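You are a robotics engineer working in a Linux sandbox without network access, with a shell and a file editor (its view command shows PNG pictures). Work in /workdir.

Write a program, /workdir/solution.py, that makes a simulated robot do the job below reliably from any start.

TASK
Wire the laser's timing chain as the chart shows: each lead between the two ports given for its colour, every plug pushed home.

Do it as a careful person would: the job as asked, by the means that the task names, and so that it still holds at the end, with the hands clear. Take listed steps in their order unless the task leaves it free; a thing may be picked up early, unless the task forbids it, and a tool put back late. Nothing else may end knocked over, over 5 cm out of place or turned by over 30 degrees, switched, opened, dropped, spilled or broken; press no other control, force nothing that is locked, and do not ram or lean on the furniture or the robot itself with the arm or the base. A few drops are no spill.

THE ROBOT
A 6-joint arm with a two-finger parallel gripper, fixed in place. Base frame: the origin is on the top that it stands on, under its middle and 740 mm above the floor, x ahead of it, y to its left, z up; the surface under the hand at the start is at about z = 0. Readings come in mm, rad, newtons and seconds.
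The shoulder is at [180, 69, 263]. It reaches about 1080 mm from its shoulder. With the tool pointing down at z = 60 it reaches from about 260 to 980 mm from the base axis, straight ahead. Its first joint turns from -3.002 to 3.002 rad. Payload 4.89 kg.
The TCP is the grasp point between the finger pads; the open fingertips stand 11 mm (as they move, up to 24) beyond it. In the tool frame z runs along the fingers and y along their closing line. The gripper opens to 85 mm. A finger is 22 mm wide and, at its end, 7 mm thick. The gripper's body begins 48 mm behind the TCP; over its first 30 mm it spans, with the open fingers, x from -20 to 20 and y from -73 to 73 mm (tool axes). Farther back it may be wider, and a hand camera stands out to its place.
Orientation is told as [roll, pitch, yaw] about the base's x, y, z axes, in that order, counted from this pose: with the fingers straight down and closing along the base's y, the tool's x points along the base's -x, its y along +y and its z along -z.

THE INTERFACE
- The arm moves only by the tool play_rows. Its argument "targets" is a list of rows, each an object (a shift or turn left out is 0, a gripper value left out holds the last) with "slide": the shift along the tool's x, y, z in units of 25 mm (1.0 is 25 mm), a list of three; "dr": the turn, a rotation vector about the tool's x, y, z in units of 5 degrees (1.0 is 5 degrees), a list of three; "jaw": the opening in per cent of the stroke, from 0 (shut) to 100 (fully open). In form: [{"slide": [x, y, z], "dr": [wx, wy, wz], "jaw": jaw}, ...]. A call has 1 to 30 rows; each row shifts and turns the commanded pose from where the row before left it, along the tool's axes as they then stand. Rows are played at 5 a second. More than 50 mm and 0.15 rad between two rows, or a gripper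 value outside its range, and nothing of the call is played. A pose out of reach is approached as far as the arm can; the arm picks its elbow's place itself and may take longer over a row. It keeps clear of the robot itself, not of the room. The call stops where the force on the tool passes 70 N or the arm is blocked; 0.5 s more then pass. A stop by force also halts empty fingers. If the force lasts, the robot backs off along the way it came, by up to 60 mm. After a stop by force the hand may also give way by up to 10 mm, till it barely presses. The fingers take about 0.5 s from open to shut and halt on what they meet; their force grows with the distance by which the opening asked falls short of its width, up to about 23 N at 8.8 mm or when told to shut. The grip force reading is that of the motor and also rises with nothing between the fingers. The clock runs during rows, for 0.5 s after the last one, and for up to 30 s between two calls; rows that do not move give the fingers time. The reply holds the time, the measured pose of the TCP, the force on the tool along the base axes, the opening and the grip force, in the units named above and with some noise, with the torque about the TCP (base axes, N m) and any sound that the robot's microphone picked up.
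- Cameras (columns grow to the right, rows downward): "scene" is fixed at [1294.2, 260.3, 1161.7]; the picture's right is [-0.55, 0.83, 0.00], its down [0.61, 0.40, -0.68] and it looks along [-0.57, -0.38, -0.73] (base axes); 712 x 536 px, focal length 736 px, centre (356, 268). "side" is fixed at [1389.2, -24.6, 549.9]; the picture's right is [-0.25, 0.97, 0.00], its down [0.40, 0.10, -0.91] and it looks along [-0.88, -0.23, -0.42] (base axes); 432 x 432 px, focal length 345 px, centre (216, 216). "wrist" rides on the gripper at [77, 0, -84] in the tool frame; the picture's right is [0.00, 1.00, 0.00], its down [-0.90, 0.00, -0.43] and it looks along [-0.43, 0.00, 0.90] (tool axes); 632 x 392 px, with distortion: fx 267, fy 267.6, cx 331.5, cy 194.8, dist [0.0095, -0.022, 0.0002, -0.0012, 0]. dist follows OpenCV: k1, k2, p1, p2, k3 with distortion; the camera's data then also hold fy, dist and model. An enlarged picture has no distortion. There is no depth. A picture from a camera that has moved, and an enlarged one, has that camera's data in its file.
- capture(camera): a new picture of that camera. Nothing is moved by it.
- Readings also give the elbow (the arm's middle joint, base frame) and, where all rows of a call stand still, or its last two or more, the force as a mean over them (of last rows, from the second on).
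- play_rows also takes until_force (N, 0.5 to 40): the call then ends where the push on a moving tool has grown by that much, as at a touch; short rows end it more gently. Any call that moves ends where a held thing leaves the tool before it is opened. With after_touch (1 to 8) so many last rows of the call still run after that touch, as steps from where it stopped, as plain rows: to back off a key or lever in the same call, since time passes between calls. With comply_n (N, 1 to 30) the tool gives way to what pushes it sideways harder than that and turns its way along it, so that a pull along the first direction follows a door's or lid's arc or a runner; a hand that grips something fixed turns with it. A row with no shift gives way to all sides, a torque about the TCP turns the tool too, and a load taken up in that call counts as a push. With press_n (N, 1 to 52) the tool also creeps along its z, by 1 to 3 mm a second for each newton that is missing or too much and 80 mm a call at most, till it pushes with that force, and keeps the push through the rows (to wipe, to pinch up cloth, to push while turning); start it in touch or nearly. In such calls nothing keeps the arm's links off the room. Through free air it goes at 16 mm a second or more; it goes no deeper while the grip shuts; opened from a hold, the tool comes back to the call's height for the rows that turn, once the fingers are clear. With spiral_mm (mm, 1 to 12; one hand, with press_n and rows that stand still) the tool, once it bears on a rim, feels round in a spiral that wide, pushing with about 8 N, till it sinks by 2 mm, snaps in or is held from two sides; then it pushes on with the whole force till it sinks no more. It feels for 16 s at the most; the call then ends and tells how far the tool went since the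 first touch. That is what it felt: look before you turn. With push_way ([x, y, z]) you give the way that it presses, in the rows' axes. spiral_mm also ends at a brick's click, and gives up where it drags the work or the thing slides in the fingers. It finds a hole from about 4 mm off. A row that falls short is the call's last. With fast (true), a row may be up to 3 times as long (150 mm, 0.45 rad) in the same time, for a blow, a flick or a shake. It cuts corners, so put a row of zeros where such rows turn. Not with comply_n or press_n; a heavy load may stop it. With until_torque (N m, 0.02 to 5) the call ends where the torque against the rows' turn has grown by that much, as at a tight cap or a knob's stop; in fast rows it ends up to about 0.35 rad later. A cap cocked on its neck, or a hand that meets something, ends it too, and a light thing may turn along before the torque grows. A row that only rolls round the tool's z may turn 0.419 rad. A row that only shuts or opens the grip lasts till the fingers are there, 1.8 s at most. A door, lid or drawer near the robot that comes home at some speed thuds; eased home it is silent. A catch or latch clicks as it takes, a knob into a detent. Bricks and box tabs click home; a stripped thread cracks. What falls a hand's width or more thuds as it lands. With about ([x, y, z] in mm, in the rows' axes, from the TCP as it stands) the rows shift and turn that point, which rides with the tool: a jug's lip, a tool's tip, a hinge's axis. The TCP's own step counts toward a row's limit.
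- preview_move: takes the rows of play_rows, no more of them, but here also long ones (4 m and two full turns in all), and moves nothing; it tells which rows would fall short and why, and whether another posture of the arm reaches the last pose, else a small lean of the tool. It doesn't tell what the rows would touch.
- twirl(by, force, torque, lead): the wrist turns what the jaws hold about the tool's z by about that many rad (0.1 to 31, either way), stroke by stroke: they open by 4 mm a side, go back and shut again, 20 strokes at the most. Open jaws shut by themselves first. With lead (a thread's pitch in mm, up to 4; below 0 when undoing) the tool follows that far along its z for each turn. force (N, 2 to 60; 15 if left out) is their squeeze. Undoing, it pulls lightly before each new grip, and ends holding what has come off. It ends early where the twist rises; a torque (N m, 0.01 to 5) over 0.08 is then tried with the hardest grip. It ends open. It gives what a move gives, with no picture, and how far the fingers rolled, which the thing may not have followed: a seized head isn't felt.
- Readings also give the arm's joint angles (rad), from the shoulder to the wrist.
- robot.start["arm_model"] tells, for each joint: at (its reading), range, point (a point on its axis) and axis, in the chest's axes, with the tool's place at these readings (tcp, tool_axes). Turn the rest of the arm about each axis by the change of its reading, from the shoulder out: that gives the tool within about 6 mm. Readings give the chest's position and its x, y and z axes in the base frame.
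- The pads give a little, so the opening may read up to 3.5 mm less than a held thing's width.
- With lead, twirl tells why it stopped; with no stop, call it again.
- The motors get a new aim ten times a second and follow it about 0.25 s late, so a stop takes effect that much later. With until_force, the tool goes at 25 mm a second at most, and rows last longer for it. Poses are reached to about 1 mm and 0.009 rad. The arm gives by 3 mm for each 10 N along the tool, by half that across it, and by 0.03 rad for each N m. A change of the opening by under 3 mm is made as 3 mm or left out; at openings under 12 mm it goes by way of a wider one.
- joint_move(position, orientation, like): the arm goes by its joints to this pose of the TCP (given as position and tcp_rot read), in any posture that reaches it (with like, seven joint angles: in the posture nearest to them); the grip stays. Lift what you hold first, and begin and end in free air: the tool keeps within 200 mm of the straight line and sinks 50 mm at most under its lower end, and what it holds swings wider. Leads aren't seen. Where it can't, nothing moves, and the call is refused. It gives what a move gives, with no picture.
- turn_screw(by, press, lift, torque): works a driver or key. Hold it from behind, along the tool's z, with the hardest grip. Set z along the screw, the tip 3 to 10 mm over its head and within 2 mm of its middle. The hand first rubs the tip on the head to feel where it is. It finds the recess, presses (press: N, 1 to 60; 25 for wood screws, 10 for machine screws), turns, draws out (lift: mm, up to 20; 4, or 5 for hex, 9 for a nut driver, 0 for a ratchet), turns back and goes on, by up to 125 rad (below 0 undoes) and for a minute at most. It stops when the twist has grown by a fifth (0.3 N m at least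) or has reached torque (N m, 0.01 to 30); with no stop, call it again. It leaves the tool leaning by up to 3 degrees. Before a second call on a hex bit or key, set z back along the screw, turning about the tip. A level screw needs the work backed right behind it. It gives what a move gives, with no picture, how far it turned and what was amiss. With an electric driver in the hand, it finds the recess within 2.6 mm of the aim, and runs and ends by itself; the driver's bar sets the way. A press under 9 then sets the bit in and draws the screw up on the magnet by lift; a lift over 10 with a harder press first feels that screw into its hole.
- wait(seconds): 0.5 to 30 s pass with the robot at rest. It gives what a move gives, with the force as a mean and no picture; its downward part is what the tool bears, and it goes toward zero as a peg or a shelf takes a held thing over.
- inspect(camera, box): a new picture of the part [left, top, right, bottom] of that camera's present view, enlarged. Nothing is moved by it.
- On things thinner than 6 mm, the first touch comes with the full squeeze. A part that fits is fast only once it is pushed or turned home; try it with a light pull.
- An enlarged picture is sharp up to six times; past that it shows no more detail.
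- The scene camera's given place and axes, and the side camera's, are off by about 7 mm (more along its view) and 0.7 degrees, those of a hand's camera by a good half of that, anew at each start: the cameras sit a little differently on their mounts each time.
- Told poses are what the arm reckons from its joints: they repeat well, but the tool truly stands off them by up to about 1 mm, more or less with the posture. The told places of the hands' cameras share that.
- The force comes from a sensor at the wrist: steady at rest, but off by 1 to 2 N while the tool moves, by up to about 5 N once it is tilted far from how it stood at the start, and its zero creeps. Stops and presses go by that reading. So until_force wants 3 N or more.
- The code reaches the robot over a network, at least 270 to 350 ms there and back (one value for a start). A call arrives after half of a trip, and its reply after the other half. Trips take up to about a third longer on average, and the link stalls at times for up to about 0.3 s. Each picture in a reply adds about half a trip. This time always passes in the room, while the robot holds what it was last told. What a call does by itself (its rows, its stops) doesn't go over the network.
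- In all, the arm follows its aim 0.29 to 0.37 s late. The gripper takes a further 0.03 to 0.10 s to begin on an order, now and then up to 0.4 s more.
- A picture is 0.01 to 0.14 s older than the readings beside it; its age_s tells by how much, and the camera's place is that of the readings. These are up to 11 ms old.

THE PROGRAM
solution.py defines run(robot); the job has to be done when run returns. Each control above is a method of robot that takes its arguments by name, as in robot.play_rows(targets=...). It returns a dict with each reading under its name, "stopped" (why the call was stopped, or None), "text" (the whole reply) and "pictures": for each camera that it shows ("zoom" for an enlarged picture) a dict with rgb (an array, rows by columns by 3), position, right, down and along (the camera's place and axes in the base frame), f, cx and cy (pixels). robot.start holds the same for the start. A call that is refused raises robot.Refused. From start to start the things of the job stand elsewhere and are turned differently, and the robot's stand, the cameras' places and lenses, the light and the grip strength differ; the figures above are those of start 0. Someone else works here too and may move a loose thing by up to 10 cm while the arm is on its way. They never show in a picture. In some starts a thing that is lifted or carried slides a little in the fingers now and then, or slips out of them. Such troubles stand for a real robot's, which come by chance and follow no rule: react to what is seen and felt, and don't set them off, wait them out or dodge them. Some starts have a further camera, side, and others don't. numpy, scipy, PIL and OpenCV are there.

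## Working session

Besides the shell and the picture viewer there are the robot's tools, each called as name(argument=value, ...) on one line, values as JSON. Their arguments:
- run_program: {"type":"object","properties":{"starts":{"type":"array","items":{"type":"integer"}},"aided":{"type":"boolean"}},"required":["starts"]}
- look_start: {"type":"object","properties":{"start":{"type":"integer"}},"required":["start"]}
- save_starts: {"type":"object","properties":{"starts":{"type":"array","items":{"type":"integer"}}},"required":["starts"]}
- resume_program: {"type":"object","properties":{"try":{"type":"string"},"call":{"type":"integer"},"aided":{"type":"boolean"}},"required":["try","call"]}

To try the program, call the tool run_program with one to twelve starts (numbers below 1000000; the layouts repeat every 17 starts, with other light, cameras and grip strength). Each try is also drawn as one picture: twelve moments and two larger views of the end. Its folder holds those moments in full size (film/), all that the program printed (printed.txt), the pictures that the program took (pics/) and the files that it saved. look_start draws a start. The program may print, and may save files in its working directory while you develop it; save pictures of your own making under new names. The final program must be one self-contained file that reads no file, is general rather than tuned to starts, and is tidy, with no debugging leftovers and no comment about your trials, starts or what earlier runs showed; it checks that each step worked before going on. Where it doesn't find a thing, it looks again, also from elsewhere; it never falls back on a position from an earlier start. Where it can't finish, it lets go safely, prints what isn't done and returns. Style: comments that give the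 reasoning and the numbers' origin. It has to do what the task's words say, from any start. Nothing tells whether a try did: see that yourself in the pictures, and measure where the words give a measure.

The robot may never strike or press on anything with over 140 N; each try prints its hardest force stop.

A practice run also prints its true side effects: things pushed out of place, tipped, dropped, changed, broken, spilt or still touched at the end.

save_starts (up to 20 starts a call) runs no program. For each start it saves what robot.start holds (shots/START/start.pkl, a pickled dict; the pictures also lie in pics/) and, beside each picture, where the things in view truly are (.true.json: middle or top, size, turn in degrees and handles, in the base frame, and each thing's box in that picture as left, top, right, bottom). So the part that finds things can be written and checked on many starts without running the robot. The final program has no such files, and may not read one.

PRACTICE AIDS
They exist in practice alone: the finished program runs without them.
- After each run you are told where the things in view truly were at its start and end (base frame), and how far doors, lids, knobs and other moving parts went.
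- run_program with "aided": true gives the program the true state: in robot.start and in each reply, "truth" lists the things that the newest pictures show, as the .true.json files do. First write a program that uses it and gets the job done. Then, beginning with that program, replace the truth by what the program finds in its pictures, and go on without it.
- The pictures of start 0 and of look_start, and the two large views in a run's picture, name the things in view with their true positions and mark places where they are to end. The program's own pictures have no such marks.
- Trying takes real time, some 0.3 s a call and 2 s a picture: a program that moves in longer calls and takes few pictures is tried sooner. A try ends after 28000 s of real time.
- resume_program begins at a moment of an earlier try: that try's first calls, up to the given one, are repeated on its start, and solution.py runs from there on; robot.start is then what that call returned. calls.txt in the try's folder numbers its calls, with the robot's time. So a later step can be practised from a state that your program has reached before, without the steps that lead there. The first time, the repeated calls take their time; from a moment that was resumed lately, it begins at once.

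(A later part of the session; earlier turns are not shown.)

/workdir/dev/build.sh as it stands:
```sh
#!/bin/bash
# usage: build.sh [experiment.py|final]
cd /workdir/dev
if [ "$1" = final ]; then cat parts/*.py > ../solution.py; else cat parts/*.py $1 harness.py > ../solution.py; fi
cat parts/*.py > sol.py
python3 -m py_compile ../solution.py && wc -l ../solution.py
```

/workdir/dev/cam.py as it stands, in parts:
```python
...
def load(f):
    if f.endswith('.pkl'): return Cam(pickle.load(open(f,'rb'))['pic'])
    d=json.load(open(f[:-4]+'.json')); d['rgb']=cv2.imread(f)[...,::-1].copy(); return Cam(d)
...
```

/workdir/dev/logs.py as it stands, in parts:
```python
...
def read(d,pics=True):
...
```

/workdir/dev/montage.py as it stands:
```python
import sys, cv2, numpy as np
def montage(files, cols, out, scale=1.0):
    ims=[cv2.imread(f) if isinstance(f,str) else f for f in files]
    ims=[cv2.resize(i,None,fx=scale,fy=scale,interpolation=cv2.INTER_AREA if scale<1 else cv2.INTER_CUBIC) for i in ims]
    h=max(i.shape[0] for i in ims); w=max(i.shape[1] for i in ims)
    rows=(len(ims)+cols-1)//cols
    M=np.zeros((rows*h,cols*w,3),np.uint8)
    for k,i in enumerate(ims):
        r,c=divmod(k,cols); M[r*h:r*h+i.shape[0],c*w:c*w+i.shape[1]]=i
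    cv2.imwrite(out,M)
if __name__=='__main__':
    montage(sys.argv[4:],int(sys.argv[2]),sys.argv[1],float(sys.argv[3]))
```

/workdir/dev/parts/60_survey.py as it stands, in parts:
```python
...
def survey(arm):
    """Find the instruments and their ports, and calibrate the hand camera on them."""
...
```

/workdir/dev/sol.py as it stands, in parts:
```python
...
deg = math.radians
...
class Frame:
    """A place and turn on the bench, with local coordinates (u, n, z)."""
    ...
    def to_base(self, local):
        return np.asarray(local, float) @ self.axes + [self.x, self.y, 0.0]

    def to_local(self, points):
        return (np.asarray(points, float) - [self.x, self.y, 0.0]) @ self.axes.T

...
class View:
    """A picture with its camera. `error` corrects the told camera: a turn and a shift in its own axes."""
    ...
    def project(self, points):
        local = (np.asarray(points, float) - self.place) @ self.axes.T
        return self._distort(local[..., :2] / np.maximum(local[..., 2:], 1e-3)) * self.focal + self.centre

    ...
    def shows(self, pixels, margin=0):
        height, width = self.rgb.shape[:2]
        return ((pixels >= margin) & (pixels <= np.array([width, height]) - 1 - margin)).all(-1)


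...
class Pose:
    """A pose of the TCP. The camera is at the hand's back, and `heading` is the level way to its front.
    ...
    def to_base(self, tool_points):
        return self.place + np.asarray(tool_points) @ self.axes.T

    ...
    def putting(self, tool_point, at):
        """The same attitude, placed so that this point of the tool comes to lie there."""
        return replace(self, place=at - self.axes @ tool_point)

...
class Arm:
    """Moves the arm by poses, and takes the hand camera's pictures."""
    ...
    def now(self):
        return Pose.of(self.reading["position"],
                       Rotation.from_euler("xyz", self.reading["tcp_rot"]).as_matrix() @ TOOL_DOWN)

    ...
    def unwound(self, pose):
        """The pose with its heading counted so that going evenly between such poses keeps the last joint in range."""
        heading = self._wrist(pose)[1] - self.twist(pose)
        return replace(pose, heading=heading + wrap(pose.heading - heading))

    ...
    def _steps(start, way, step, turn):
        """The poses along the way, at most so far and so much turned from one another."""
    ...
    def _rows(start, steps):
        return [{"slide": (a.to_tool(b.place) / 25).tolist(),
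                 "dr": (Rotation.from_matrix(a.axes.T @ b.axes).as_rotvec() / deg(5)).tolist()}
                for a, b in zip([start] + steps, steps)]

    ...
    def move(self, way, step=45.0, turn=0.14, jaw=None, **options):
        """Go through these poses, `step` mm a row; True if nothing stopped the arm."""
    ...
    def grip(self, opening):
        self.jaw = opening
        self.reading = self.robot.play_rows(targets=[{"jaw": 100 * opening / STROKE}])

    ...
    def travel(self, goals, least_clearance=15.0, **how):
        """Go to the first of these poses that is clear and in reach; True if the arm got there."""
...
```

```bash
cd /workdir; cat > dev/exp_scan.py <<'E'
def run(robot):
    import re, pickle
    arm=Arm(robot)
    arm.grip(13)
    arm.move([Pose(np.array([400,-350,330.]),deg(-90),0)])
    G=np.array([0,0,20.])
    out={}
    sites={'L1':((100,-405),0),'L8':((101,-386),-3),'L11':((48,-431),-1),'L2':((51,-355),0),'L4':((-145,-286),-45),'L7':((96.5,-260.7),-11.4),'L7b':((150.4,-271.6),-11.4)}
    shown=0
    for name,(xy,turn) in sites.items():
      f=Frame(*xy,deg(turn))
      for flip in (0,1):
        if flip and name not in ('L2','L7','L4'): continue
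        print(name,'flip',flip,' rolls 0 5 10 15 20 30 40 50 60 70 78')
        for tilt in (0,6,10,14,18,22,28)+((36,44) if flip else ()):
            line=[]
            for roll in (0,5,10,15,20,30,40,50,60,70,78):
                P=Pose(np.zeros(3),f.inward,deg(tilt),deg(-roll)) if not flip else Pose(np.zeros(3),f.inward+math.pi,deg(-tilt),deg(roll))
                at=lambda u,n,z: arm.unwound(P.putting(G,f.to_base([u,n,z])))
                way=[at(260,-90,150),at(0,-60,40),at(0,0,40)]
                steps=arm._steps(arm.aim,way[:1],1000,0.8)+way[1:]
                k=len(steps)
                steps+=[at(0,3*(i+1),40) for i in range(30-k)]
                try: rep=robot.preview_move(targets=arm._rows(arm.aim,steps))
                except robot.Refused as e: line.append(' R'); continue
                t=rep['text']
                if shown<3 and 'short' in t: print(t); shown+=1
                rows=re.search(r'rows? ([\d, ]+)\(',t)
                first=int(rows.group(1).split(',')[0]) if rows else 99
                out[name,flip,tilt,roll]=(k,t)
                line.append('%4d'%((first-1-k)*3 if first<99 else 99))
            print('%3d'%tilt,''.join(line))
    pickle.dump(out,open('scan.pkl','wb'))
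E
dev/build.sh exp_scan.py
```

```text
759 ../solution.py
```

run_program(starts=[0], aided=true)

```text
start 0: the program ran to its end; ended at 274 s after 838 calls; force stops 0; side effects: none; picture: runs/011_start0/film.png
truly, at the start (base frame, mm): green lead middle [746.0, -208.0, 3.0]; green plug middle [610.0, -123.0, 6.0], turned 63.0 degrees; green plug middle [592.0, -162.0, 6.0], turned 65.0 degrees; white lead middle [364.0, -169.0, 3.0]; white plug middle [476.0, -55.0, 7.0], turned -65.0 degrees; white plug middle [502.0, -89.0, 7.0], turned -130.0 degrees; red lead middle [726.0, -263.0, 3.0]; red plug middle [571.0, -246.0, 6.0], turned -93.0 degrees; red plug middle [564.0, -275.0, 6.0], turned -90.0 degrees; orange lead middle [276.0, -120.0, 4.0]; orange plug middle [424.0, -187.0, 7.0], turned 25.0 degrees; orange plug middle [396.0, -225.0, 7.0], turned -118.0 degrees; yellow lead middle [782.0, -323.0, 3.0]; yellow plug middle [622.0, -331.0, 7.0], turned 93.0 degrees; yellow plug middle [630.0, -373.0, 7.0], turned 59.0 degrees; blue lead middle [194.0, -388.0, 3.0]
truly, at the end (base frame, mm): green lead middle [746.0, -208.0, 3.0]; green plug middle [610.0, -123.0, 6.0], turned 63.0 degrees; green plug middle [592.0, -162.0, 6.0], turned 65.0 degrees; white lead middle [364.0, -169.0, 3.0]; white plug middle [476.0, -55.0, 7.0], turned -65.0 degrees; white plug middle [502.0, -89.0, 7.0], turned -130.0 degrees; red lead middle [726.0, -263.0, 3.0]; red plug middle [571.0, -246.0, 6.0], turned -93.0 degrees; red plug middle [564.0, -275.0, 6.0], turned -90.0 degrees; orange lead middle [276.0, -120.0, 4.0]; orange plug middle [424.0, -187.0, 7.0], turned 25.0 degrees; orange plug middle [396.0, -225.0, 7.0],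 turned -118.0 degrees; yellow lead middle [782.0, -323.0, 3.0]; yellow plug middle [622.0, -331.0, 7.0], turned 93.0 degrees; yellow plug middle [630.0, -373.0, 7.0], turned 59.0 degrees; blue lead middle [194.0, -388.0, 3.0]
6  -6  -6  -6  -6  -6  63  -3  -6
 14   -6  -6  -6  -6  -6  -6  -6  -6  -6  -3  -6
 18   -6  -6  -6  -6  -6  -6  -6  -6  -6  -6  -6
 22   -6  -6  -6  -6  -6  -6  -6  -6  -6  -6  -6
 28   -6  -6  -6  -6  -6  -6  -6  -6  -6  -6  -6
 36   -6  -6  -6  -6  -6  -6  -6  -6  -6  -6  -9
 44   -6  -6  -6  -6  -6  -6  -6  -6  -6  -6  -9
L4 flip 0  rolls 0 5 10 15 20 30 40 50 60 70 78
  0   -9  -9  -9  -6  -6  -6  -6  -6  99  99  99
  6   -9  -6  -6  -6  -6  -6  -6  -6  99  99  99
 10   -6  -6  -6  -6  -6  -6  -6  -6  63  72  -6
 14   -6  -6  -6  -6  -6  -6  -6  -6  54  60  -6
 18   -6  -6  -6  -6  -6  -6  -6  -6  39  48  -6
 22   -6  -6  -6  -6  -6  -6  -6  -6  -3  -3  -6
 28   -6  -6  -6  -6  -6  -6  -6  -6  -6  -6  -6
L4 flip 1  rolls 0 5 10 15 20 30 40 50 60 70 78
  0   -9  -9  -9  -6  -6  -6  -6  -6  99  99  99
  6   -9  -6  -6  -6  -6  -6  -6  -6  99  99  99
 10   -6  -6  -6  -6  -6  -6  -6  -6  99  99  -6
 14   -6  -6  -6  -6  -6  -6  -6  -6  99  99  -6
 18   -6  -6  -6  -6  -6  -6  -6  -6  99  99  -6
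 22   -6  -6  -6  -6  -6  -6  -6  -6  -3  -3  -6
 28   -6  -6  -6  -6  -6  -6  -6  -6  -6  -6  -6
 36   -6  -6  -6  -6  -6  -6  -6  -6  -6  -6  -9
 44   -6  -6  -6  -6  -6  -6  -6  -6  -6  -6  -9
L7 flip 0  rolls 0 5 10 15 20 30 40 50 60 70 78
  0   -6  -3   6  18  30  30  33  36  36  39  39
  6   -3  -3  -3  -3   3  24  27  30  30  33  36
 10   -6  -3  -3  -3  -3  21  21  24  27  30  30
 14   -6  -6  -6  -3  -3  -3  18  18  21  27  30
 18   -6  -6  -6  -6  -3  -6  -6  12  15  21  24
 22   -6  -6  -6  -6  -6  -6  -6  -6  12  15  -6
 28   -6  -6  -6  -6  -6  -6  -6  -6  -6  -6  -6
L7 flip 1  rolls 0 5 10 15 20 30 40 50 60 70 78
  0   -6  -6  -6  18  30  30  33  36  36  39  39
  6   -6  -6  -6  -6   3  24  27  30  30  33  33
 10   -6  -6  -6  -6  -3  21  21  24  27  30  30
 14   -6  -6  -6  -6  -3  -3  18  18  21  24  27
 18   -6  -6  -6  -6  -6  -3  12  12  18  21  21
 22   -6  -6  -6  -6  -6  -3  -3   6  12  15  -6
 28   -6  -6  -6  -6  -6  -6  -3  -3  -6  -6  -6
 36   -6  -6  -6  -6  -6  -6  -6  -6  -6  -6  -6
 44   -6  -6  -6  -6  -6  -6  -6  -6  -6  -6  -6
L7b flip 0  rolls 0 5 10 15 20 30 40 50 60 70 78
  0   12  30  39  39  39  45  99  99  99  99  99
  6   -3  -3  15  33  36  39  99  99  99  99  99
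 10   -3  -3  -3  15  30  33  99  99  99  99  99
 14   -3  -3  -3  -3  18  30  99  99  99  99  99
 18   -6  -3  -3  -3  -3  27  99  99  99  99  99
 22   -6  -6  -3  -3  -3  24  99  99  99  99  99
 28   -6  -6  -6  -3  -3  15  99  99  99  99  -6
real 205 s, cpu 8 s
```

```bash
cd /workdir; head -c 5500 runs/011_start0/printed.txt; python3 - <<'E'
import pickle
o=pickle.load(open('/workdir/runs/011_start0/scan.pkl','rb'))
for k in [('L2',0,14,15),('L2',0,10,30),('L2',0,14,60),('L7',0,10,15),('L7',0,10,70),('L4',0,10,50),('L4',0,10,78),('L4',0,22,60)]: print(k,o[k])
E
```

```text
L1 flip 0  rolls 0 5 10 15 20 30 40 50 60 70 78
would fall short: row 24, 25, 26, 27, 28, 29, 30 (row 24: the arm would meet the robot's body; short by 6.0 mm and 0.0 rad; no clear posture reaches the last pose from here; it does with the tool turned by [0.0, 0.262, 0.0] rad about the base axes)
  0   60  99  99  99  99  99  99  99  99  99  99
would fall short: row 14, 15, 16, 17, 18, 19, 20, 21, 22, 23, 24, 25, 26, 27, 28, 29, 30 (row 14: the arm would meet the robot's body; short by 3.0 mm and 0.0 rad; another posture of the arm reaches the last pose)
would fall short: row 3, 4, 5, 6, 7, 8, 9, 10 (row 3: the arm would meet the robot's body; short by 31.0 mm and 0.0 rad; another posture of the arm reaches the last pose)
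  6   30  99  99  99  99  99  99  99  99  99  -6
 10   15  99  99  99  99  99  99  99  99  99  -6
 14   -3  69  75  99  99  99  99  99  99  99  -6
 18   -3  51  57  66  75  69  66  69  39  30  -6
 22   -3  39  48  57  63  54  54  21  -3  -3  -6
 28   -3  24  33  42  45  48  -3  -3  -3  -3  -9
L8 flip 0  rolls 0 5 10 15 20 30 40 50 60 70 78
  0   99  99  99  99  99  99  99  99  99  99  99
  6   99  99  99  99  99  99  99  99  99  99  99
 10    6  69  75  99  99  99  99  99  99  99  -6
 14   -3  51  60  69  99  99  99  99  99  99  -6
 18   -3  36  45  54  57  57  57  99  99  99  -6
 22   -3  24  33  45  45  42  45  54  -3  -3  -6
 28   -6   9  18  27  30  30  30  -3  -3  -3  -6
L11 flip 0  rolls 0 5 10 15 20 30 40 50 60 70 78
  0   -3  42  75  99  99  99  99  99  99  99  -6
  6   -3  18  48  99  99  99  99  99  99  99  -6
 10   -6   0  30  99  99  99  99  99  99  99  -6
 14   -6  -3  15  99  99  99  99  99  51  36  -6
 18   -6  -3  -3  99  99  99  99  45  15  12  -6
 22   -6  -3  -3  72  78  99  99   3  -3   0  -6
 28   -6  -6  -3  -3  54  63  -3  -3  -3  -3  -9
L2 flip 0  rolls 0 5 10 15 20 30 40 50 60 70 78
  0   -3  -3   0  99  99  99  99  51  48  51  -6
  6   -6  -3  -3  51  57  72  45  33  30  33  -6
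 10   -6  -6  -3  33  39  57  33  21  21  -3  -6
 14   -6  -6  -3  18  27  33  21  15  -3  -3  -6
 18   -6  -6  -6   6  12  18   9  -3  -6  -6  -6
 22   -6  -6  -6  -3   0   3   3  -6  -6  -6  -6
 28   -6  -6  -6  -6  -3  -3  -6  -6  -6  -6  -9
L2 flip 1  rolls 0 5 10 15 20 30 40 50 60 70 78
  0   -6  -6  -6  -6  -6  -6  99  99  99  99  -6
  6   -6  -6  -6  -6  -6  -6  -6  99  99  99  -6
 10   -6  -6  -6  -6  -6  -6  -6  -6  63  -3  -6
 14   -6  -6  -6  -6  -6  -6  -6  -6  -6  -3  -6
 18   -6  -6  -6  -6  -6  -6  -6  -6  -6  -6  -6
 22   -6  -6  -6  -6  -6  -6  -6  -6  -6  -6  -6
 28   -6  -6  -6  -6  -6  -6  -6  -6  -6  -6  -6
 36   -6  -6  -6  -6  -6  -6  -6  -6  -6  -6  -9
 44   -6  -6  -6  -6  -6  -6  -6  -6  -6  -6  -9
L4 flip 0  rolls 0 5 10 15 20 30 40 50 60 70 78
  0   -9  -9  -9  -6  -6  -6  -6  -6  99  99  99
  6   -9  -6  -6  -6  -6  -6  -6  -6  99  99  99
 10   -6  -6  -6  -6  -6  -6  -6  -6  63  72  -6
 14   -6  -6  -6  -6  -6  -6  -6  -6  54  60  -6
 18   -6  -6  -6  -6  -6  -6  -6  -6  39  48  -6
 22   -6  -6  -6  -6  -6  -6  -6  -6  -3  -3  -6
 28   -6  -6  -6  -6  -6  -6  -6  -6  -6  -6  -6
L4 flip 1  rolls 0 5 10 15 20 30 40 50 60 70 78
  0   -9  -9  -9  -6  -6  -6  -6  -6  99  99  99
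  6   -9  -6  -6  -6  -6  -6  -6  -6  99  99  99
 10   -6  -6  -6  -6  -6  -6  -6  -6  99  99  -6
 14   -6  -6  -6  -6  -6  -6  -6  -6  99  99  -6
 18   -6  -6  -6  -6  -6  -6  -6  -6  99  99  -6
 22   -6  -6  -6  -6  -6  -6  -6  -6  -3  -3  -6
 28   -6  -6  -6  -6  -6  -6  -6  -6  -6  -6  -6
 36   -6  -6  -6  -6  -6  -6  -6  -6  -6  -6  -9
 44   -6  -6  -6  -6  -6  -6  -6  -6  -6  -6  -9
L7 flip 0  rolls 0 5 10 15 20 30 40 50 60 70 78
  0   -6  -3   6  18  30  30  33  36  36  39  39
  6   -3  -3  -3  -3   3  24  27  30  30  33  36
 10   -6  -3  -3  -3  -3  21  21  24  27  30  30
 14   -6  -6  -6  -3  -3  -3  18  18  21  27  30
 18   -6  -6  -6  -6  -3  -6  -6  12  15  21  24
 22   -6  -6  -6  -6  -6  -6  -6  -6  12  15  -6
 28   -6  -6  -6  -6  -6  -6  -6  -6  -6  -6  -6
L7 flip 1  rolls 0 5 10 15 20 30 40 50 60 70 78
  0   -6  -6  -6  18  30  30  33  36  36  39  39
  6   -6  -6  -6  -6   3  24  27  30  30  33  33
 10   -6  -6  -6  -6  -3  21  21  24  27  30  30
 14   -6  -6  -6  -6  -3  -3  18  18  21  24  27
 18   -6  -6  -6  -6  -6  -3  12  12  18  21  21
 22   -6  -6  -6  -6  -6  -3  -3   6  12  15  -6
 28   -6  -6  -6  -6  -6  -6  -3  -3  -6  -6  -6
 36   -6  -6  -6  -6  -6  -6  -6  -6  -6  -6  -6
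 44   -6  -6  -6  -6  -6  -6  -6  -6  -6  -6  -6
L7b flip 0  rolls 0 5 10 15 20 30 40 50 60 70 78
  0   12  30  39  39  39  45  99  99  99  99  99
  6   -3  -3  15  33  36  39  99  99  99  99  99
 10   -3  -3  -3  15  30  33  99  99  99  99  99
 14   -3  -3  -3  -3  18  30  99  99  99  99  99
 18   -6  -3  -3  -3  -3  27  99  99  99  99  99
 22   -6  -6  -3  -3  -3  24  99  99  99  99  99
 28   -6  -6  -6  -3  -3  15  99  99  99  99  -6
real 205 s, cpu 8 s
('L2', 0, 14, 15) (3, "would fall short: row 10, 11, 12, 13, 14, 15, 16, 17, 18, 19, 20, 21, 22, 23, 24, 25, 26, 27, 28, 29, 30 (row 10: the arm would meet the robot's body; short by 4.0 mm and 0.0 rad; no clear posture reaches the last pose from here; it does with the tool turned by [0.332, 0.367, -0.175] rad about the base axes)")
('L2', 0, 10, 30) (3, "would fall short: row 23, 24, 25, 26, 27, 28, 29, 30 (row 23: the arm would meet the robot's body; short by 6.0 mm and 0.0 rad; no clear posture reaches the last pose from here; it does with the tool turned by [0.14, 0.175, -0.122] rad about the base axes)")
('L2', 0, 14, 60) (4, "would fall short: row 4, 5, 6, 7, 8, 9, 10, 11, 12, 13, 14, 15, 16, 17, 18, 19, 20, 21, 22, 23, 24, 25, 26, 27, 28, 29, 30 (row 4: the arm would meet the robot's body; short by 35.0 mm and 0.0 rad; no clear posture reaches the last pose from here; it does with the tool turned by [0.105, 0.367, -0.367] rad about the base axes)")
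('L7', 0, 10, 15) (3, "would fall short: row 3, 4, 5, 6, 7, 8, 9, 10, 11, 12, 13, 14, 15, 16, 17, 18, 19, 20, 21, 22, 23, 24, 25, 26, 27, 28, 29, 30 (row 3: the arm would meet the robot's body; short by 36.0 mm and 0.0 rad; no clear posture reaches the last pose from here)")
('L7', 0, 10, 70) (4, "would fall short: row 15, 16, 17, 18, 19, 20, 21, 22, 23, 24, 25, 26, 27, 28, 29, 30 (row 15: the arm would meet the robot's body; short by 5.0 mm and 0.0 rad; no clear posture reaches the last pose from here)")
('L4', 0, 10, 50) (5, "would fall short: row 4, 5, 6, 7, 8, 9, 10, 11, 12, 13, 14, 15, 16, 17, 18, 19, 20, 21, 22, 23, 24, 25, 26, 27, 28, 29, 30 (row 4: the arm would meet the robot's body; short by 52.0 mm and 0.0 rad; no clear posture reaches the last pose from here; it does with the tool turned by [0.192, 0.07, -0.157] rad about the base axes)")
('L4', 0, 10, 78) (5, "would fall short: row 4, 5 (row 4: the arm would meet the robot's body; short by 24.0 mm and 0.0 rad; another posture of the arm reaches the last pose)")
('L4', 0, 22, 60) (5, "would fall short: row 5, 6, 7, 8, 9, 10, 11, 12, 13, 14, 15, 16, 17, 18, 19, 20, 21, 22, 23, 24, 25, 26, 27, 28, 29, 30 (row 5: the arm would meet the robot's body; short by 51.0 mm and 0.0 rad; no clear posture reaches the last pose from here; it does with the tool turned by [0.227, 0.471, -0.105] rad about the base axes)")
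```

```bash
cd /workdir; cat > dev/exp_touch.py <<'E'
def run(robot):
    arm=Arm(robot)
    bench=survey(arm)
    arm.grip(13)
    f=bench.frames['oscilloscope']
    def P(u,n,z,tilt=0,flip=0): return Pose(f.to_base([u,n,z]),f.inward+flip*math.pi,deg(tilt))
    arm.travel([P(80,100,80)])
    for h in (28,36,44,52,58,64,70,80):
        arm.move([P(80,62,h)])
        ok=arm.move([P(80,8,h)],step=3,until_force=4)
        print('edge at tool z',h-144,'n',f.to_local(arm.now.place).round(1),arm.force,arm.reading['ft_torque'],ok)
        arm.move([P(80,62,h)])
    # from above: box bottom on the scope's top
    arm.move([P(80,62,90),P(80,42,90)])
    ok=arm.move([P(80,42,28)],step=3,until_force=4)
    print('down n42',f.to_local(arm.now.place).round(1),arm.force,ok)
    arm.move([P(80,42,90),P(80,28,90)])
    ok=arm.move([P(80,28,28)],step=3,until_force=4)
    print('down n28',f.to_local(arm.now.place).round(1),arm.force,ok)
    arm.move([P(80,28,90),P(80,100,90)])
    robot.inspect(camera='side',box=[0,100,216,316])
    robot.capture(camera='scene')
E
dev/build.sh exp_touch.py
```

```text
748 ../solution.py
```

run_program(starts=[0], aided=true)

```text
start 0: the program ran to its end; ended at 100 s after 73 calls; force stops 0; side effects: none; picture: runs/012_start0/film.png
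truly, at the start (base frame, mm): green lead middle [746.0, -208.0, 3.0]; green plug middle [610.0, -123.0, 6.0], turned 63.0 degrees; green plug middle [592.0, -162.0, 6.0], turned 65.0 degrees; white lead middle [364.0, -169.0, 3.0]; white plug middle [476.0, -55.0, 7.0], turned -65.0 degrees; white plug middle [502.0, -89.0, 7.0], turned -130.0 degrees; red lead middle [726.0, -263.0, 3.0]; red plug middle [571.0, -246.0, 6.0], turned -93.0 degrees; red plug middle [564.0, -275.0, 6.0], turned -90.0 degrees; orange lead middle [276.0, -120.0, 4.0]; orange plug middle [424.0, -187.0, 7.0], turned 25.0 degrees; orange plug middle [396.0, -225.0, 7.0], turned -118.0 degrees; yellow lead middle [782.0, -323.0, 3.0]; yellow plug middle [622.0, -331.0, 7.0], turned 93.0 degrees; yellow plug middle [630.0, -373.0, 7.0], turned 59.0 degrees; blue lead middle [194.0, -388.0, 3.0]
truly, at the end (base frame, mm): green lead middle [746.0, -208.0, 3.0]; green plug middle [610.0, -123.0, 6.0], turned 63.0 degrees; green plug middle [592.0, -162.0, 6.0], turned 65.0 degrees; white lead middle [364.0, -169.0, 3.0]; white plug middle [476.0, -55.0, 7.0], turned -65.0 degrees; white plug middle [502.0, -89.0, 7.0], turned -130.0 degrees; red lead middle [726.0, -263.0, 3.0]; red plug middle [571.0, -246.0, 6.0], turned -93.0 degrees; red plug middle [564.0, -275.0, 6.0], turned -90.0 degrees; orange lead middle [276.0, -120.0, 4.0]; orange plug middle [424.0, -187.0, 7.0], turned 25.0 degrees; orange plug middle [396.0, -225.0, 7.0], turned -118.0 degrees; yellow lead middle [782.0, -323.0, 3.0]; yellow plug middle [622.0, -331.0, 7.0], turned 93.0 degrees; yellow plug middle [630.0, -373.0, 7.0], turned 59.0 degrees; blue lead middle [194.0, -389.0, 3.0]
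edge at tool z -116 n [81.  61.8 28.1] [ 0.5 -0.3  1. ] [0.01, 0.03, 0.0] False
edge at tool z -108 n [81.4 53.  35.6] [0.6 0.7 0. ] [-0.07, 0.09, 0.0] False
edge at tool z -100 n [80.8 53.  44. ] [ 0.  -0.2 -0.6] [0.05, 0.02, -0.01] False
edge at tool z -92 n [81.1 53.  51.8] [ 0.1  0.  -0.9] [-0.01, 0.02, 0.03] False
edge at tool z -86 n [80.9 53.1 57.3] [0.2 0.4 0.1] [-0.04, 0.06, -0.01] False
edge at tool z -80 n [81.2 19.4 63.2] [ 0.   0.4 -0.5] [-0.03, 0.0, 0.02] False
edge at tool z -74 n [80.6 19.5 69.5] [ 0.1  0.1 -0.2] [0.0, 0.02, -0.01] False
edge at tool z -64 n [80.5 19.1 79.5] [ 0.  -0.3 -1. ] [0.06, 0.04, -0.02] False
down n42 [80.8 41.9 60.7] [1.2 1.  0. ] False
down n28 [81.2 27.6 60.6] [0.1 0.8 1. ] False
real 30 s, cpu 4 s
```

```bash
cd /workdir; cat > dev/exp_touch.py <<'E'
def run(robot):
    arm=Arm(robot)
    bench=survey(arm)
    arm.grip(0)
    for name,u in (('oscilloscope',90),('gate unit',0),('laser driver',-70)):
      f=bench.frames[name]
      def P(u,n,z,tilt=45): return Pose(np.zeros(3),f.inward,deg(tilt)).putting(np.array([-11,0,24.]),f.to_base([u,n,z]))
      print(name,arm.travel([P(u,40,40)]))
      for F in (4,20,30,40,4):
        arm.move([P(u,6,40)])
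        ok=arm.move([P(u,-20,40)],step=2,until_force=F)
        print(F,'n',f.to_local(arm.now.to_base([-11,0,24.])).round(1),arm.force,ok,(arm.reading['stopped'] or '')[:80])
      arm.move([P(u,60,60)])
E
dev/build.sh exp_touch.py
```

```text
739 ../solution.py
```

run_program(starts=[0], aided=true)

```text
start 0: the program ran to its end; ended at 127 s after 82 calls; force stops 0; side effects: none; picture: runs/013_start0/film.png
truly, at the start (base frame, mm): green lead middle [746.0, -208.0, 3.0]; green plug middle [610.0, -123.0, 6.0], turned 63.0 degrees; green plug middle [592.0, -162.0, 6.0], turned 65.0 degrees; white lead middle [364.0, -169.0, 3.0]; white plug middle [476.0, -55.0, 7.0], turned -65.0 degrees; white plug middle [502.0, -89.0, 7.0], turned -130.0 degrees; red lead middle [726.0, -263.0, 3.0]; red plug middle [571.0, -246.0, 6.0], turned -93.0 degrees; red plug middle [564.0, -275.0, 6.0], turned -90.0 degrees; orange lead middle [276.0, -120.0, 4.0]; orange plug middle [424.0, -187.0, 7.0], turned 25.0 degrees; orange plug middle [396.0, -225.0, 7.0], turned -118.0 degrees; yellow lead middle [782.0, -323.0, 3.0]; yellow plug middle [622.0, -331.0, 7.0], turned 93.0 degrees; yellow plug middle [630.0, -373.0, 7.0], turned 59.0 degrees; blue lead middle [194.0, -388.0, 3.0]
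truly, at the end (base frame, mm): green lead middle [746.0, -208.0, 3.0]; green plug middle [610.0, -123.0, 6.0], turned 63.0 degrees; green plug middle [592.0, -162.0, 6.0], turned 65.0 degrees; white lead middle [364.0, -169.0, 3.0]; white plug middle [476.0, -55.0, 7.0], turned -65.0 degrees; white plug middle [502.0, -89.0, 7.0], turned -130.0 degrees; red lead middle [726.0, -263.0, 3.0]; red plug middle [571.0, -246.0, 6.0], turned -93.0 degrees; red plug middle [564.0, -275.0, 6.0], turned -90.0 degrees; orange lead middle [276.0, -120.0, 4.0]; orange plug middle [424.0, -187.0, 7.0], turned 25.0 degrees; orange plug middle [396.0, -225.0, 7.0], turned -118.0 degrees; yellow lead middle [782.0, -323.0, 3.0]; yellow plug middle [622.0, -331.0, 7.0], turned 93.0 degrees; yellow plug middle [630.0, -373.0, 7.0], turned 59.0 degrees; blue lead middle [194.0, -388.0, 3.0]
oscilloscope False
4 n [102.6   8.1  50. ] [ 3.3  1.1 -1.5] True 
20 n [102.6   8.9  50.6] [ 3.2  2.  -1.2] True 
30 n [102.5   9.2  50. ] [ 2.6  1.8 -1.6] True 
40 n [102.8   8.7  49.6] [ 3.3  1.5 -1.5] True 
4 n [102.8   8.9  50.2] [ 3.2  1.8 -2. ] True 
gate unit True
4 n [12.5  6.3 49.8] [ 2.7  1.6 -1.5] True 
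20 n [12.7  6.5 49.7] [ 2.9  2.4 -1.8] True 
30 n [13.   7.5 50.6] [ 2.8  1.8 -1.9] True 
40 n [12.7  7.1 50.1] [ 3.   1.3 -1.4] True 
4 n [12.9  7.7 49.9] [ 2.8  1.4 -1.3] True 
laser driver True
4 n [-56.3   0.5  51.8] [ 2.9  2.3 -1.6] False stopped in row 13: the force on the tool changed by as much as was asked; the co
20 n [-56.1   0.7  51.6] [ 3.4  2.2 -1.8] False stopped in row 9: the force on the tool changed by as much as was asked; the com
30 n [-56.2   0.5  51.5] [ 3.4  3.  -1.7] False stopped in row 11: the force on the tool changed by as much as was asked; the co
40 n [-56.2   0.5  51.6] [ 2.8  3.4 -1.6] False stopped in row 13: the force on the tool changed by as much as was asked; the co
4 n [-55.9   0.5  51. ] [ 2.9  2.4 -2.2] False stopped in row 6: the force on the tool changed by as much as was asked; the com
real 37 s, cpu 4 s
```

```bash
cd /workdir; python3 dev/logs.py 013_start0 43 58 | cut -c1-330; python3 - <<'E'
import sys; sys.path.insert(0,'/workdir/dev')
import logs
L=logs.read('013_start0',False)
for i in (50,51,52): print(i,L[i][2]['text'][:900],'\n')
E
```

```text
43 preview 7 would fall short: row 7 (row 7: the arm would meet the robot's body; short by 30.0 mm and 0.052 rad; no clear posture reaches the last pose from here; it does with the tool turned by [0.192, 0.122, -0.14] rad about the base axes)
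44 preview 13 would fall short: row 13 (row 13: the arm would meet the robot's body; short by 38.0 mm and 0.035 rad; no clear posture reaches the last pose from here; it does with the tool turned by [0.192, 0.122, -0.14] rad about the base axes)
45 preview 20 would fall short: row 20 (row 20: the arm would meet the robot's body; short by 36.0 mm and 0.017 rad; no clear posture reaches the last pose from here; it does with the tool turned by [0.192, 0.122, -0.122] rad about the base axes)
46 play_rows 5 {} t 49.1 [253.0, -421.6, 61.4] [0.005, -0.736, -1.616] F [3.2, 0.7, -1.4] w 0.0  {'out of reach, approached as far as the arm can': "row 5 (row 5: the arm would meet the robot's body; short by 18.0 mm and 0.07 rad)"}
47 play_rows 18 {'until_force': 4} t 53.7 [252.2, -423.3, 60.3] [-0.005, -0.742, -1.6] F [3.3, 1.1, -1.5] w 0.0  {}
48 play_rows 1 {} t 54.9 [253.2, -397.2, 61.9] [-0.005, -0.743, -1.601] F [3.3, 1.3, -1.7] w 0.0  {}
49 play_rows 13 {'until_force': 20} t 58.5 [252.2, -422.5, 60.9] [-0.005, -0.742, -1.6] F [3.2, 2.0, -1.2] w 0.0  {}
50 play_rows 1 {} t 59.6 [253.5, -396.9, 61.4] [-0.005, -0.743, -1.601] F [3.0, 1.1, -1.4] w 0.0  {}
51 play_rows 13 {'until_force': 30} t 63.2 [252.1, -422.2, 60.3] [-0.005, -0.742, -1.6] F [2.6, 1.8, -1.6] w 0.0  {}
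52 play_rows 1 {} t 64.4 [253.5, -396.2, 61.9] [-0.005, -0.743, -1.601] F [2.9, 0.5, -1.9] w 0.0  {}
53 play_rows 13 {'until_force': 40} t 67.9 [252.4, -422.7, 59.9] [-0.005, -0.742, -1.601] F [3.3, 1.5, -1.5] w 0.0  {}
54 play_rows 1 {} t 69.1 [253.2, -396.0, 61.7] [-0.005, -0.744, -1.6] F [2.8, 1.8, -2.1] w 0.0  {}
55 play_rows 13 {'until_force': 4} t 72.6 [252.4, -422.5, 60.5] [-0.005, -0.742, -1.6] F [3.2, 1.8, -2.0] w 0.0  {}
56 play_rows 2 {} t 74.0 [254.6, -343.0, 83.7] [-0.005, -0.744, -1.6] F [2.5, 1.6, -2.1] w 0.0  {}
57 preview 3 every row is in reach
50 clock: 59.6
position: [253.5, -396.9, 61.4]
tcp_rot: [-0.005, -0.743, -1.601]
ft_force: [3.0, 1.1, -1.4]
ft_torque: [-0.22, 0.32, -0.23]
grip_width: 0.0
gripper_force: 18.2
joint angles: [-1.314, 0.833, 0.0, 2.602, 4.156, 1.768, 0.213]
elbow: [146.2, -302.0, 549.0]
joints allow a turn about the tool's z of: [2.793, -3.142]
chest position: [-0.1, -0.2, 263.0]
chest axes: [[1.0, 0.0, 0.0], [0.0, 1.0, 0.0], [0.0, 0.0, 1.0]] 

51 clock: 63.2
position: [252.1, -422.2, 60.3]
tcp_rot: [-0.005, -0.742, -1.6]
ft_force: [2.6, 1.8, -1.6]
ft_torque: [-0.32, 0.29, -0.19]
grip_width: 0.0
gripper_force: 18.8
joint angles: [-1.34, 0.813, 0.0, 2.55, 4.088, 1.751, 0.194]
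elbow: [137.0, -299.0, 555.1]
joints allow a turn about the tool's z of: [2.793, -3.142]
chest position: [-0.1, -0.2, 263.0]
chest axes: [[1.0, 0.0, 0.0], [0.0, 1.0, 0.0], [0.0, 0.0, 1.0]] 

52 clock: 64.4
position: [253.5, -396.2, 61.9]
tcp_rot: [-0.005, -0.743, -1.601]
ft_force: [2.9, 0.5, -1.9]
ft_torque: [-0.21, 0.32, -0.23]
grip_width: 0.0
gripper_force: 18.3
joint angles: [-1.314, 0.831, 0.0, 2.604, 4.156, 1.768, 0.215]
elbow: [147.1, -302.0, 549.1]
joints allow a turn about the tool's z of: [2.793, -3.142]
chest position: [-0.1, -0.2, 263.0]
chest axes: [[1.0, 0.0, 0.0], [0.0, 1.0, 0.0], [0.0, 0.0, 1.0]] 
```

```bash
cd /workdir; cat > dev/exp_touch.py <<'E'
def run(robot):
    arm=Arm(robot)
    bench=survey(arm)
    arm.grip(0)
    for name,u in (('oscilloscope',90),('gate unit',0)):
      f=bench.frames[name]
      def P(u,n,z,tilt=25): return Pose(np.zeros(3),f.inward,deg(tilt),deg(-5)).putting(np.array([-11,0,24.]),f.to_base([u,n,z]))
      ok=arm.travel([P(u,40,40)]); print(name,ok)
      if not ok: continue
      for F in (4,30,40,4):
        arm.move([P(u,6,40)])
        ok=arm.move([P(u,-20,40)],step=2,until_force=F)
        print(F,'n',f.to_local(arm.now.to_base([-11,0,24.])).round(1),arm.force,ok,(arm.reading['stopped'] or '')[:280])
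      arm.move([P(u,60,60)])
E
dev/build.sh exp_touch.py
```

```text
740 ../solution.py
```

run_program(starts=[0], aided=true)

```text
start 0: the program ran to its end; ended at 82 s after 62 calls; force stops 0; side effects: none; picture: runs/014_start0/film.png
truly, at the start (base frame, mm): green lead middle [746.0, -208.0, 3.0]; green plug middle [610.0, -123.0, 6.0], turned 63.0 degrees; green plug middle [592.0, -162.0, 6.0], turned 65.0 degrees; white lead middle [364.0, -169.0, 3.0]; white plug middle [476.0, -55.0, 7.0], turned -65.0 degrees; white plug middle [502.0, -89.0, 7.0], turned -130.0 degrees; red lead middle [726.0, -263.0, 3.0]; red plug middle [571.0, -246.0, 6.0], turned -93.0 degrees; red plug middle [564.0, -275.0, 6.0], turned -90.0 degrees; orange lead middle [276.0, -120.0, 4.0]; orange plug middle [424.0, -187.0, 7.0], turned 25.0 degrees; orange plug middle [396.0, -225.0, 7.0], turned -118.0 degrees; yellow lead middle [782.0, -323.0, 3.0]; yellow plug middle [622.0, -331.0, 7.0], turned 93.0 degrees; yellow plug middle [630.0, -373.0, 7.0], turned 59.0 degrees; blue lead middle [194.0, -388.0, 3.0]
truly, at the end (base frame, mm): green lead middle [746.0, -208.0, 3.0]; green plug middle [610.0, -123.0, 6.0], turned 63.0 degrees; green plug middle [592.0, -162.0, 6.0], turned 65.0 degrees; white lead middle [364.0, -169.0, 3.0]; white plug middle [476.0, -55.0, 7.0], turned -65.0 degrees; white plug middle [502.0, -89.0, 7.0], turned -130.0 degrees; red lead middle [726.0, -263.0, 3.0]; red plug middle [571.0, -246.0, 6.0], turned -93.0 degrees; red plug middle [564.0, -275.0, 6.0], turned -90.0 degrees; orange lead middle [276.0, -120.0, 4.0]; orange plug middle [424.0, -187.0, 7.0], turned 25.0 degrees; orange plug middle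 [396.0, -225.0, 7.0], turned -118.0 degrees; yellow lead middle [782.0, -323.0, 3.0]; yellow plug middle [622.0, -331.0, 7.0], turned 93.0 degrees; yellow plug middle [630.0, -373.0, 7.0], turned 59.0 degrees; blue lead middle [194.0, -388.0, 3.0]
oscilloscope True
4 n [91.2  0.4 40.2] [ 1.4  1.7 -1.1] False stopped in row 6: the force on the tool changed by as much as was asked; the commanded pose now lies on the row's line, as far along as the tool got
30 n [91.2 -0.4 40.2] [ 1.7  2.2 -0.7] False stopped in row 11: the force on the tool changed by as much as was asked; the commanded pose now lies on the row's line, as far along as the tool got
40 n [90.6 -0.8 39.4] [ 2.   2.8 -1.5] False stopped in row 13: the force on the tool changed by as much as was asked; the commanded pose now lies on the row's line, as far along as the tool got
4 n [90.1 -0.5 39.1] [ 2.1  1.8 -1.7] False stopped in row 7: the force on the tool changed by as much as was asked; the commanded pose now lies on the row's line, as far along as the tool got
gate unit True
4 n [ 0.3  0.3 39.3] [ 1.7  1.8 -1.1] False stopped in row 6: the force on the tool changed by as much as was asked; the commanded pose now lies on the row's line, as far along as the tool got
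30 n [-0.1 -0.3 39.2] [ 2.1  1.  -1.1] False stopped in row 10: the force on the tool changed by as much as was asked; the commanded pose now lies on the row's line, as far along as the tool got
40 n [ 0.6 -0.6 39.3] [ 1.1  2.7 -1.3] False stopped in row 13: the force on the tool changed by as much as was asked; the commanded pose now lies on the row's line, as far along as the tool got
4 n [ 0.6 -0.6 39.4] [ 2.   1.5 -2.5] False stopped in row 6: the force on the tool changed by as much as was asked; the commanded pose now lies on the row's line, as far along as the tool got
real 31 s, cpu 4 s
```

```bash
cd /workdir; python3 dev/montage.py dev/m1.png 3 1.0 $(ls runs/010_start9/pics/*wrist.png | tail -6) $(ls runs/010_start13/pics/*wrist.png | tail -6 | head -3)
```

```text
(no output)
```

View /workdir/dev/m1.png

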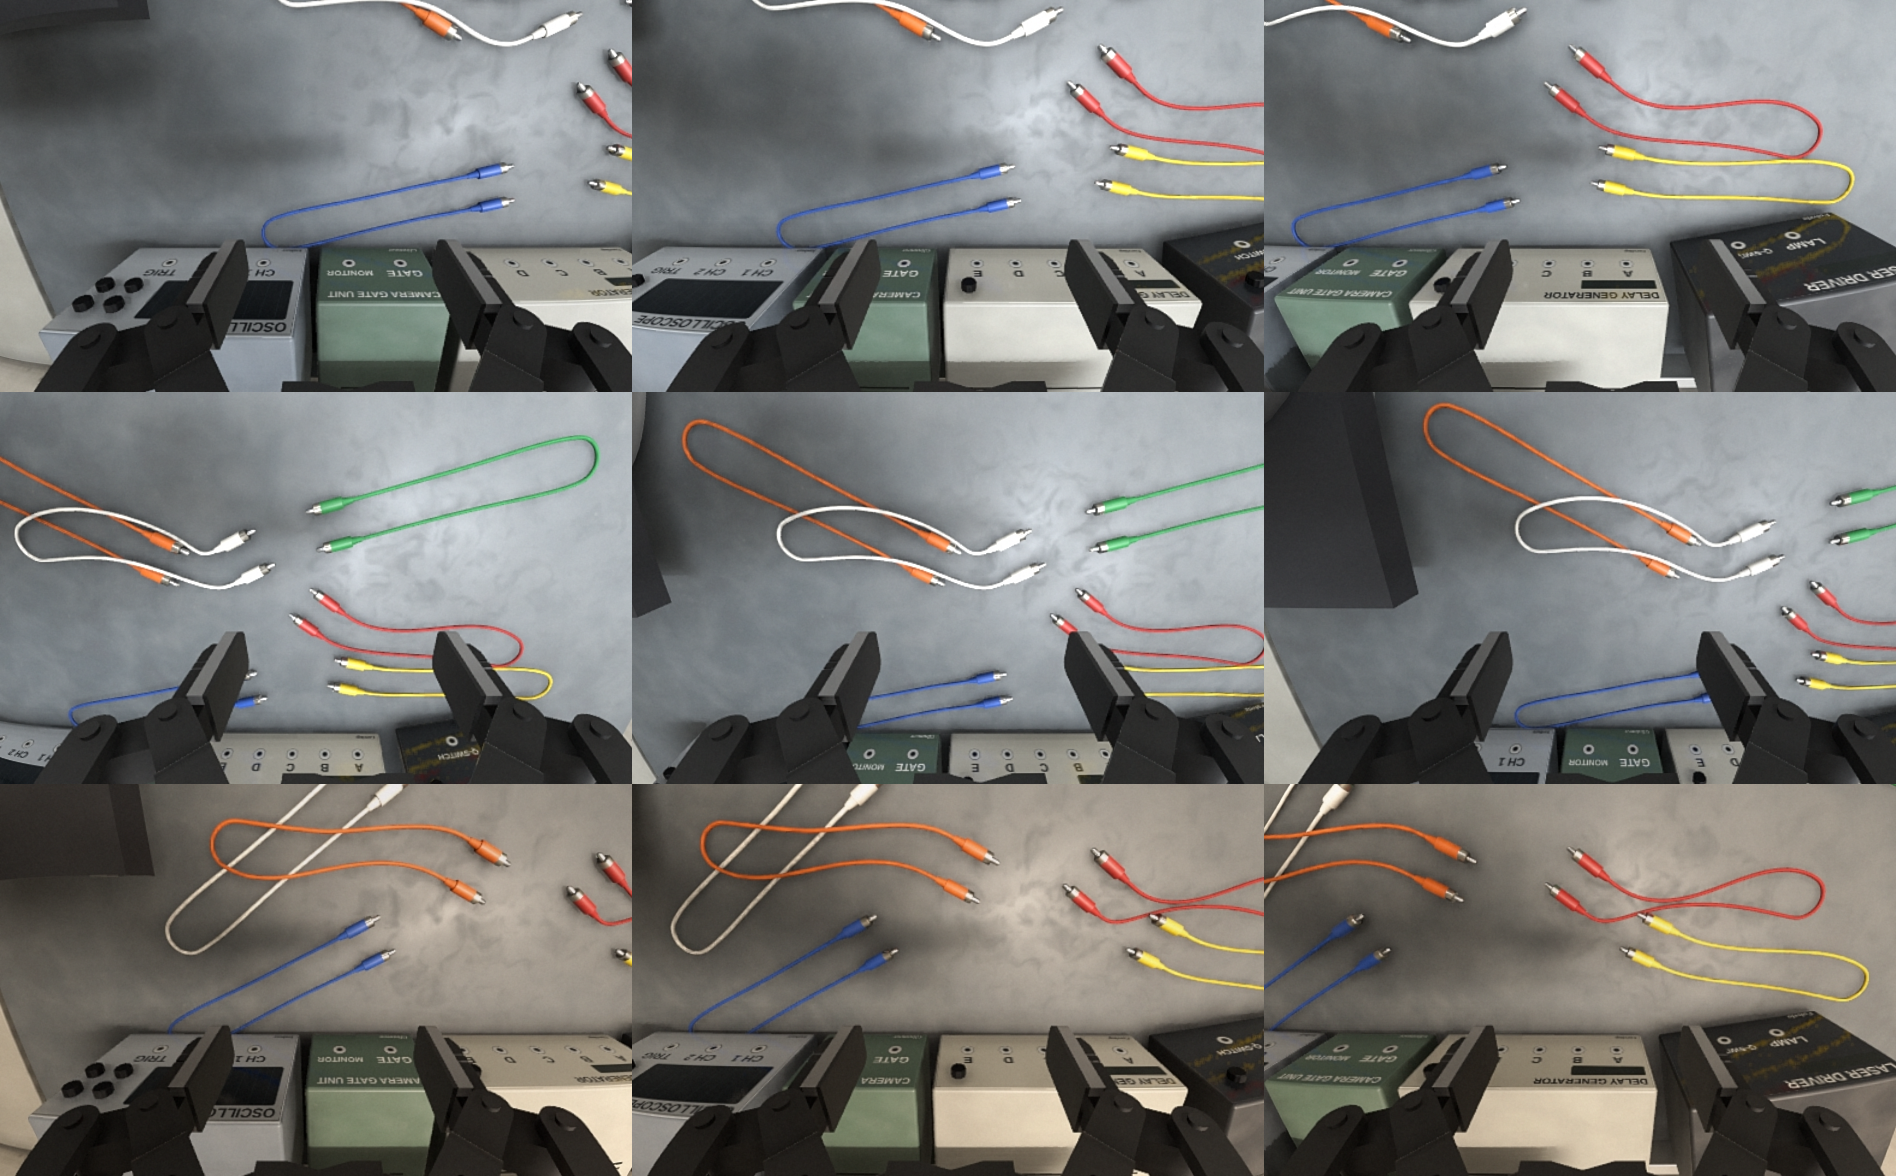

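```bash
cd /workdir; cat > dev/t9.py <<'E'
import sys; sys.path.insert(0,'dev')
from sol import *
import logs, glob, json, pickle
np.set_printoptions(precision=2,suppress=True,linewidth=200)
stats={}
for d in sorted(glob.glob('runs/009_*')+glob.glob('runs/010_*')):
    L=logs.read(d[5:])
    caps=[r for n,k,r in L if n=='capture'][-6:]
    for r in caps:
        v=View(r['pictures']['wrist'])
        lg=np.log(v.rgb.astype(np.float32)+12)
        bg=np.median(lg[:220].reshape(-1,3),0)
        for t in r.get('truth',[]):
            if 'plug' not in t['name']: continue
            p=np.array(t['middle']); px=v.project(p)
            if not v.shows(px,15) or px[1]>235: continue
            x,y=px.round().astype(int)
            patch=(lg[y-14:y+15,x-14:x+15]-bg).reshape(-1,3)
            a=patch[:,0]-patch[:,1]; b=patch[:,1]-patch[:,2]
            X=a+b/2; Y=b*0.866
            ch=np.hypot(X,Y)
            if 'white' in t['name']:
                i=np.argsort(-patch.mean(1))[:150]
                stats.setdefault(t['name'],[]).append((np.median(ch[i]),np.median(patch[i].mean(1)),np.median(patch[i].mean(1))-np.median(patch.mean(1))))
            else:
                i=np.argsort(-ch)[:150]
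                stats.setdefault(t['name'],[]).append((np.degrees(np.arctan2(np.median(Y[i]),np.median(X[i]))),np.median(ch[i]),np.median(patch[i].mean(1))))
for k,s in stats.items(): print(k,len(s),'\n',np.percentile(s,[0,5,50,95,100],axis=0).T)
print(t)
E
python3 dev/t9.py
```

```text
Traceback (most recent call last):
  File "/workdir/dev/t9.py", line 15, in <module>
    p=np.array(t['middle']); px=v.project(p)
               ~^^^^^^^^^^
KeyError: 'middle'
```

```bash
cd /workdir; python3 - <<'E'
import sys; sys.path.insert(0,'dev')
import logs
L=logs.read('010_start9',False)
print(L[-1][2]['truth'])
E
```

```text
[{'name': 'green lead', 'centre': [756.0, -111.0, 3.0], 'corners': [[865.0, -65.0, 2.0], [620.0, -124.0, 6.0], [631.0, -166.0, 6.0], [873.0, -97.0, 2.0]], 'top_z': 6.0}, {'name': 'green plug', 'centre': [596.0, -131.0, 7.0], 'size': [13.0, 13.0, 52.0], 'yaw': -65.0, 'tilt': 90, 'foot_top_z': [0.0, 13.0]}, {'name': 'green plug', 'centre': [607.0, -172.0, 7.0], 'size': [13.0, 13.0, 52.0], 'yaw': 94.0, 'tilt': 90, 'foot_top_z': [0.0, 13.0]}, {'name': 'white lead', 'centre': [353.0, -174.0, 6.0], 'corners': [[241.0, -148.0, 5.0], [237.0, -182.0, 2.0], [489.0, -216.0, 6.0], [470.0, -178.0, 6.0]], 'top_z': 11.0}, {'name': 'white plug', 'centre': [492.0, -167.0, 7.0], 'size': [13.0, 13.0, 52.0], 'yaw': 123.0, 'tilt': 90, 'foot_top_z': [0.0, 13.0]}, {'name': 'white plug', 'centre': [511.0, -206.0, 7.0], 'size': [13.0, 13.0, 52.0], 'yaw': 120.0, 'tilt': 90, 'foot_top_z': [0.0, 13.0]}, {'name': 'red lead', 'centre': [727.0, -302.0, 3.0], 'corners': [[613.0, -256.0, 6.0], [586.0, -290.0, 6.0], [841.0, -333.0, 2.0], [845.0, -299.0, 2.0]], 'top_z': 6.0}, {'name': 'red plug', 'centre': [594.0, -241.0, 7.0], 'size': [13.0, 13.0, 52.0], 'yaw': -124.0, 'tilt': 90, 'foot_top_z':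 [0.0, 13.0]}, {'name': 'red plug', 'centre': [567.0, -275.0, 7.0], 'size': [13.0, 13.0, 52.0], 'yaw': 47.0, 'tilt': 90, 'foot_top_z': [0.0, 13.0]}, {'name': 'orange lead', 'centre': [263.0, -116.0, 3.0], 'corners': [[167.0, -46.0, 2.0], [152.0, -76.0, 2.0], [373.0, -197.0, 6.0], [393.0, -159.0, 6.0]], 'top_z': 6.0}, {'name': 'orange plug', 'centre': [414.0, -170.0, 7.0], 'size': [13.0, 13.0, 52.0], 'yaw': -137.0, 'tilt': 90, 'foot_top_z': [0.0, 13.0]}, {'name': 'orange plug', 'centre': [394.0, -208.0, 7.0], 'size': [13.0, 13.0, 52.0], 'yaw': -131.0, 'tilt': 90, 'foot_top_z': [0.0, 13.0]}, {'name': 'yellow lead', 'centre': [780.0, -366.0, 3.0], 'corners': [[651.0, -337.0, 6.0], [642.0, -378.0, 6.0], [898.0, -387.0, 2.0], [901.0, -357.0, 2.0]], 'top_z': 6.0}, {'name': 'yellow plug', 'centre': [628.0, -331.0, 7.0], 'size': [13.0, 13.0, 52.0], 'yaw': -100.0, 'tilt': 90, 'foot_top_z': [0.0, 13.0]}, {'name': 'yellow plug', 'centre': [618.0, -373.0, 7.0], 'size': [13.0, 13.0, 52.0], 'yaw': 74.0, 'tilt': 90, 'foot_top_z': [0.0, 13.0]}, {'name': 'blue lead', 'centre': [324.0, -413.0, 3.0], 'corners': [[449.0, -359.0, 6.0], [206.0, -425.0, 2.0], [214.0, -457.0, 2.0], [460.0, -401.0, 6.0]], 'top_z': 6.0}]
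```

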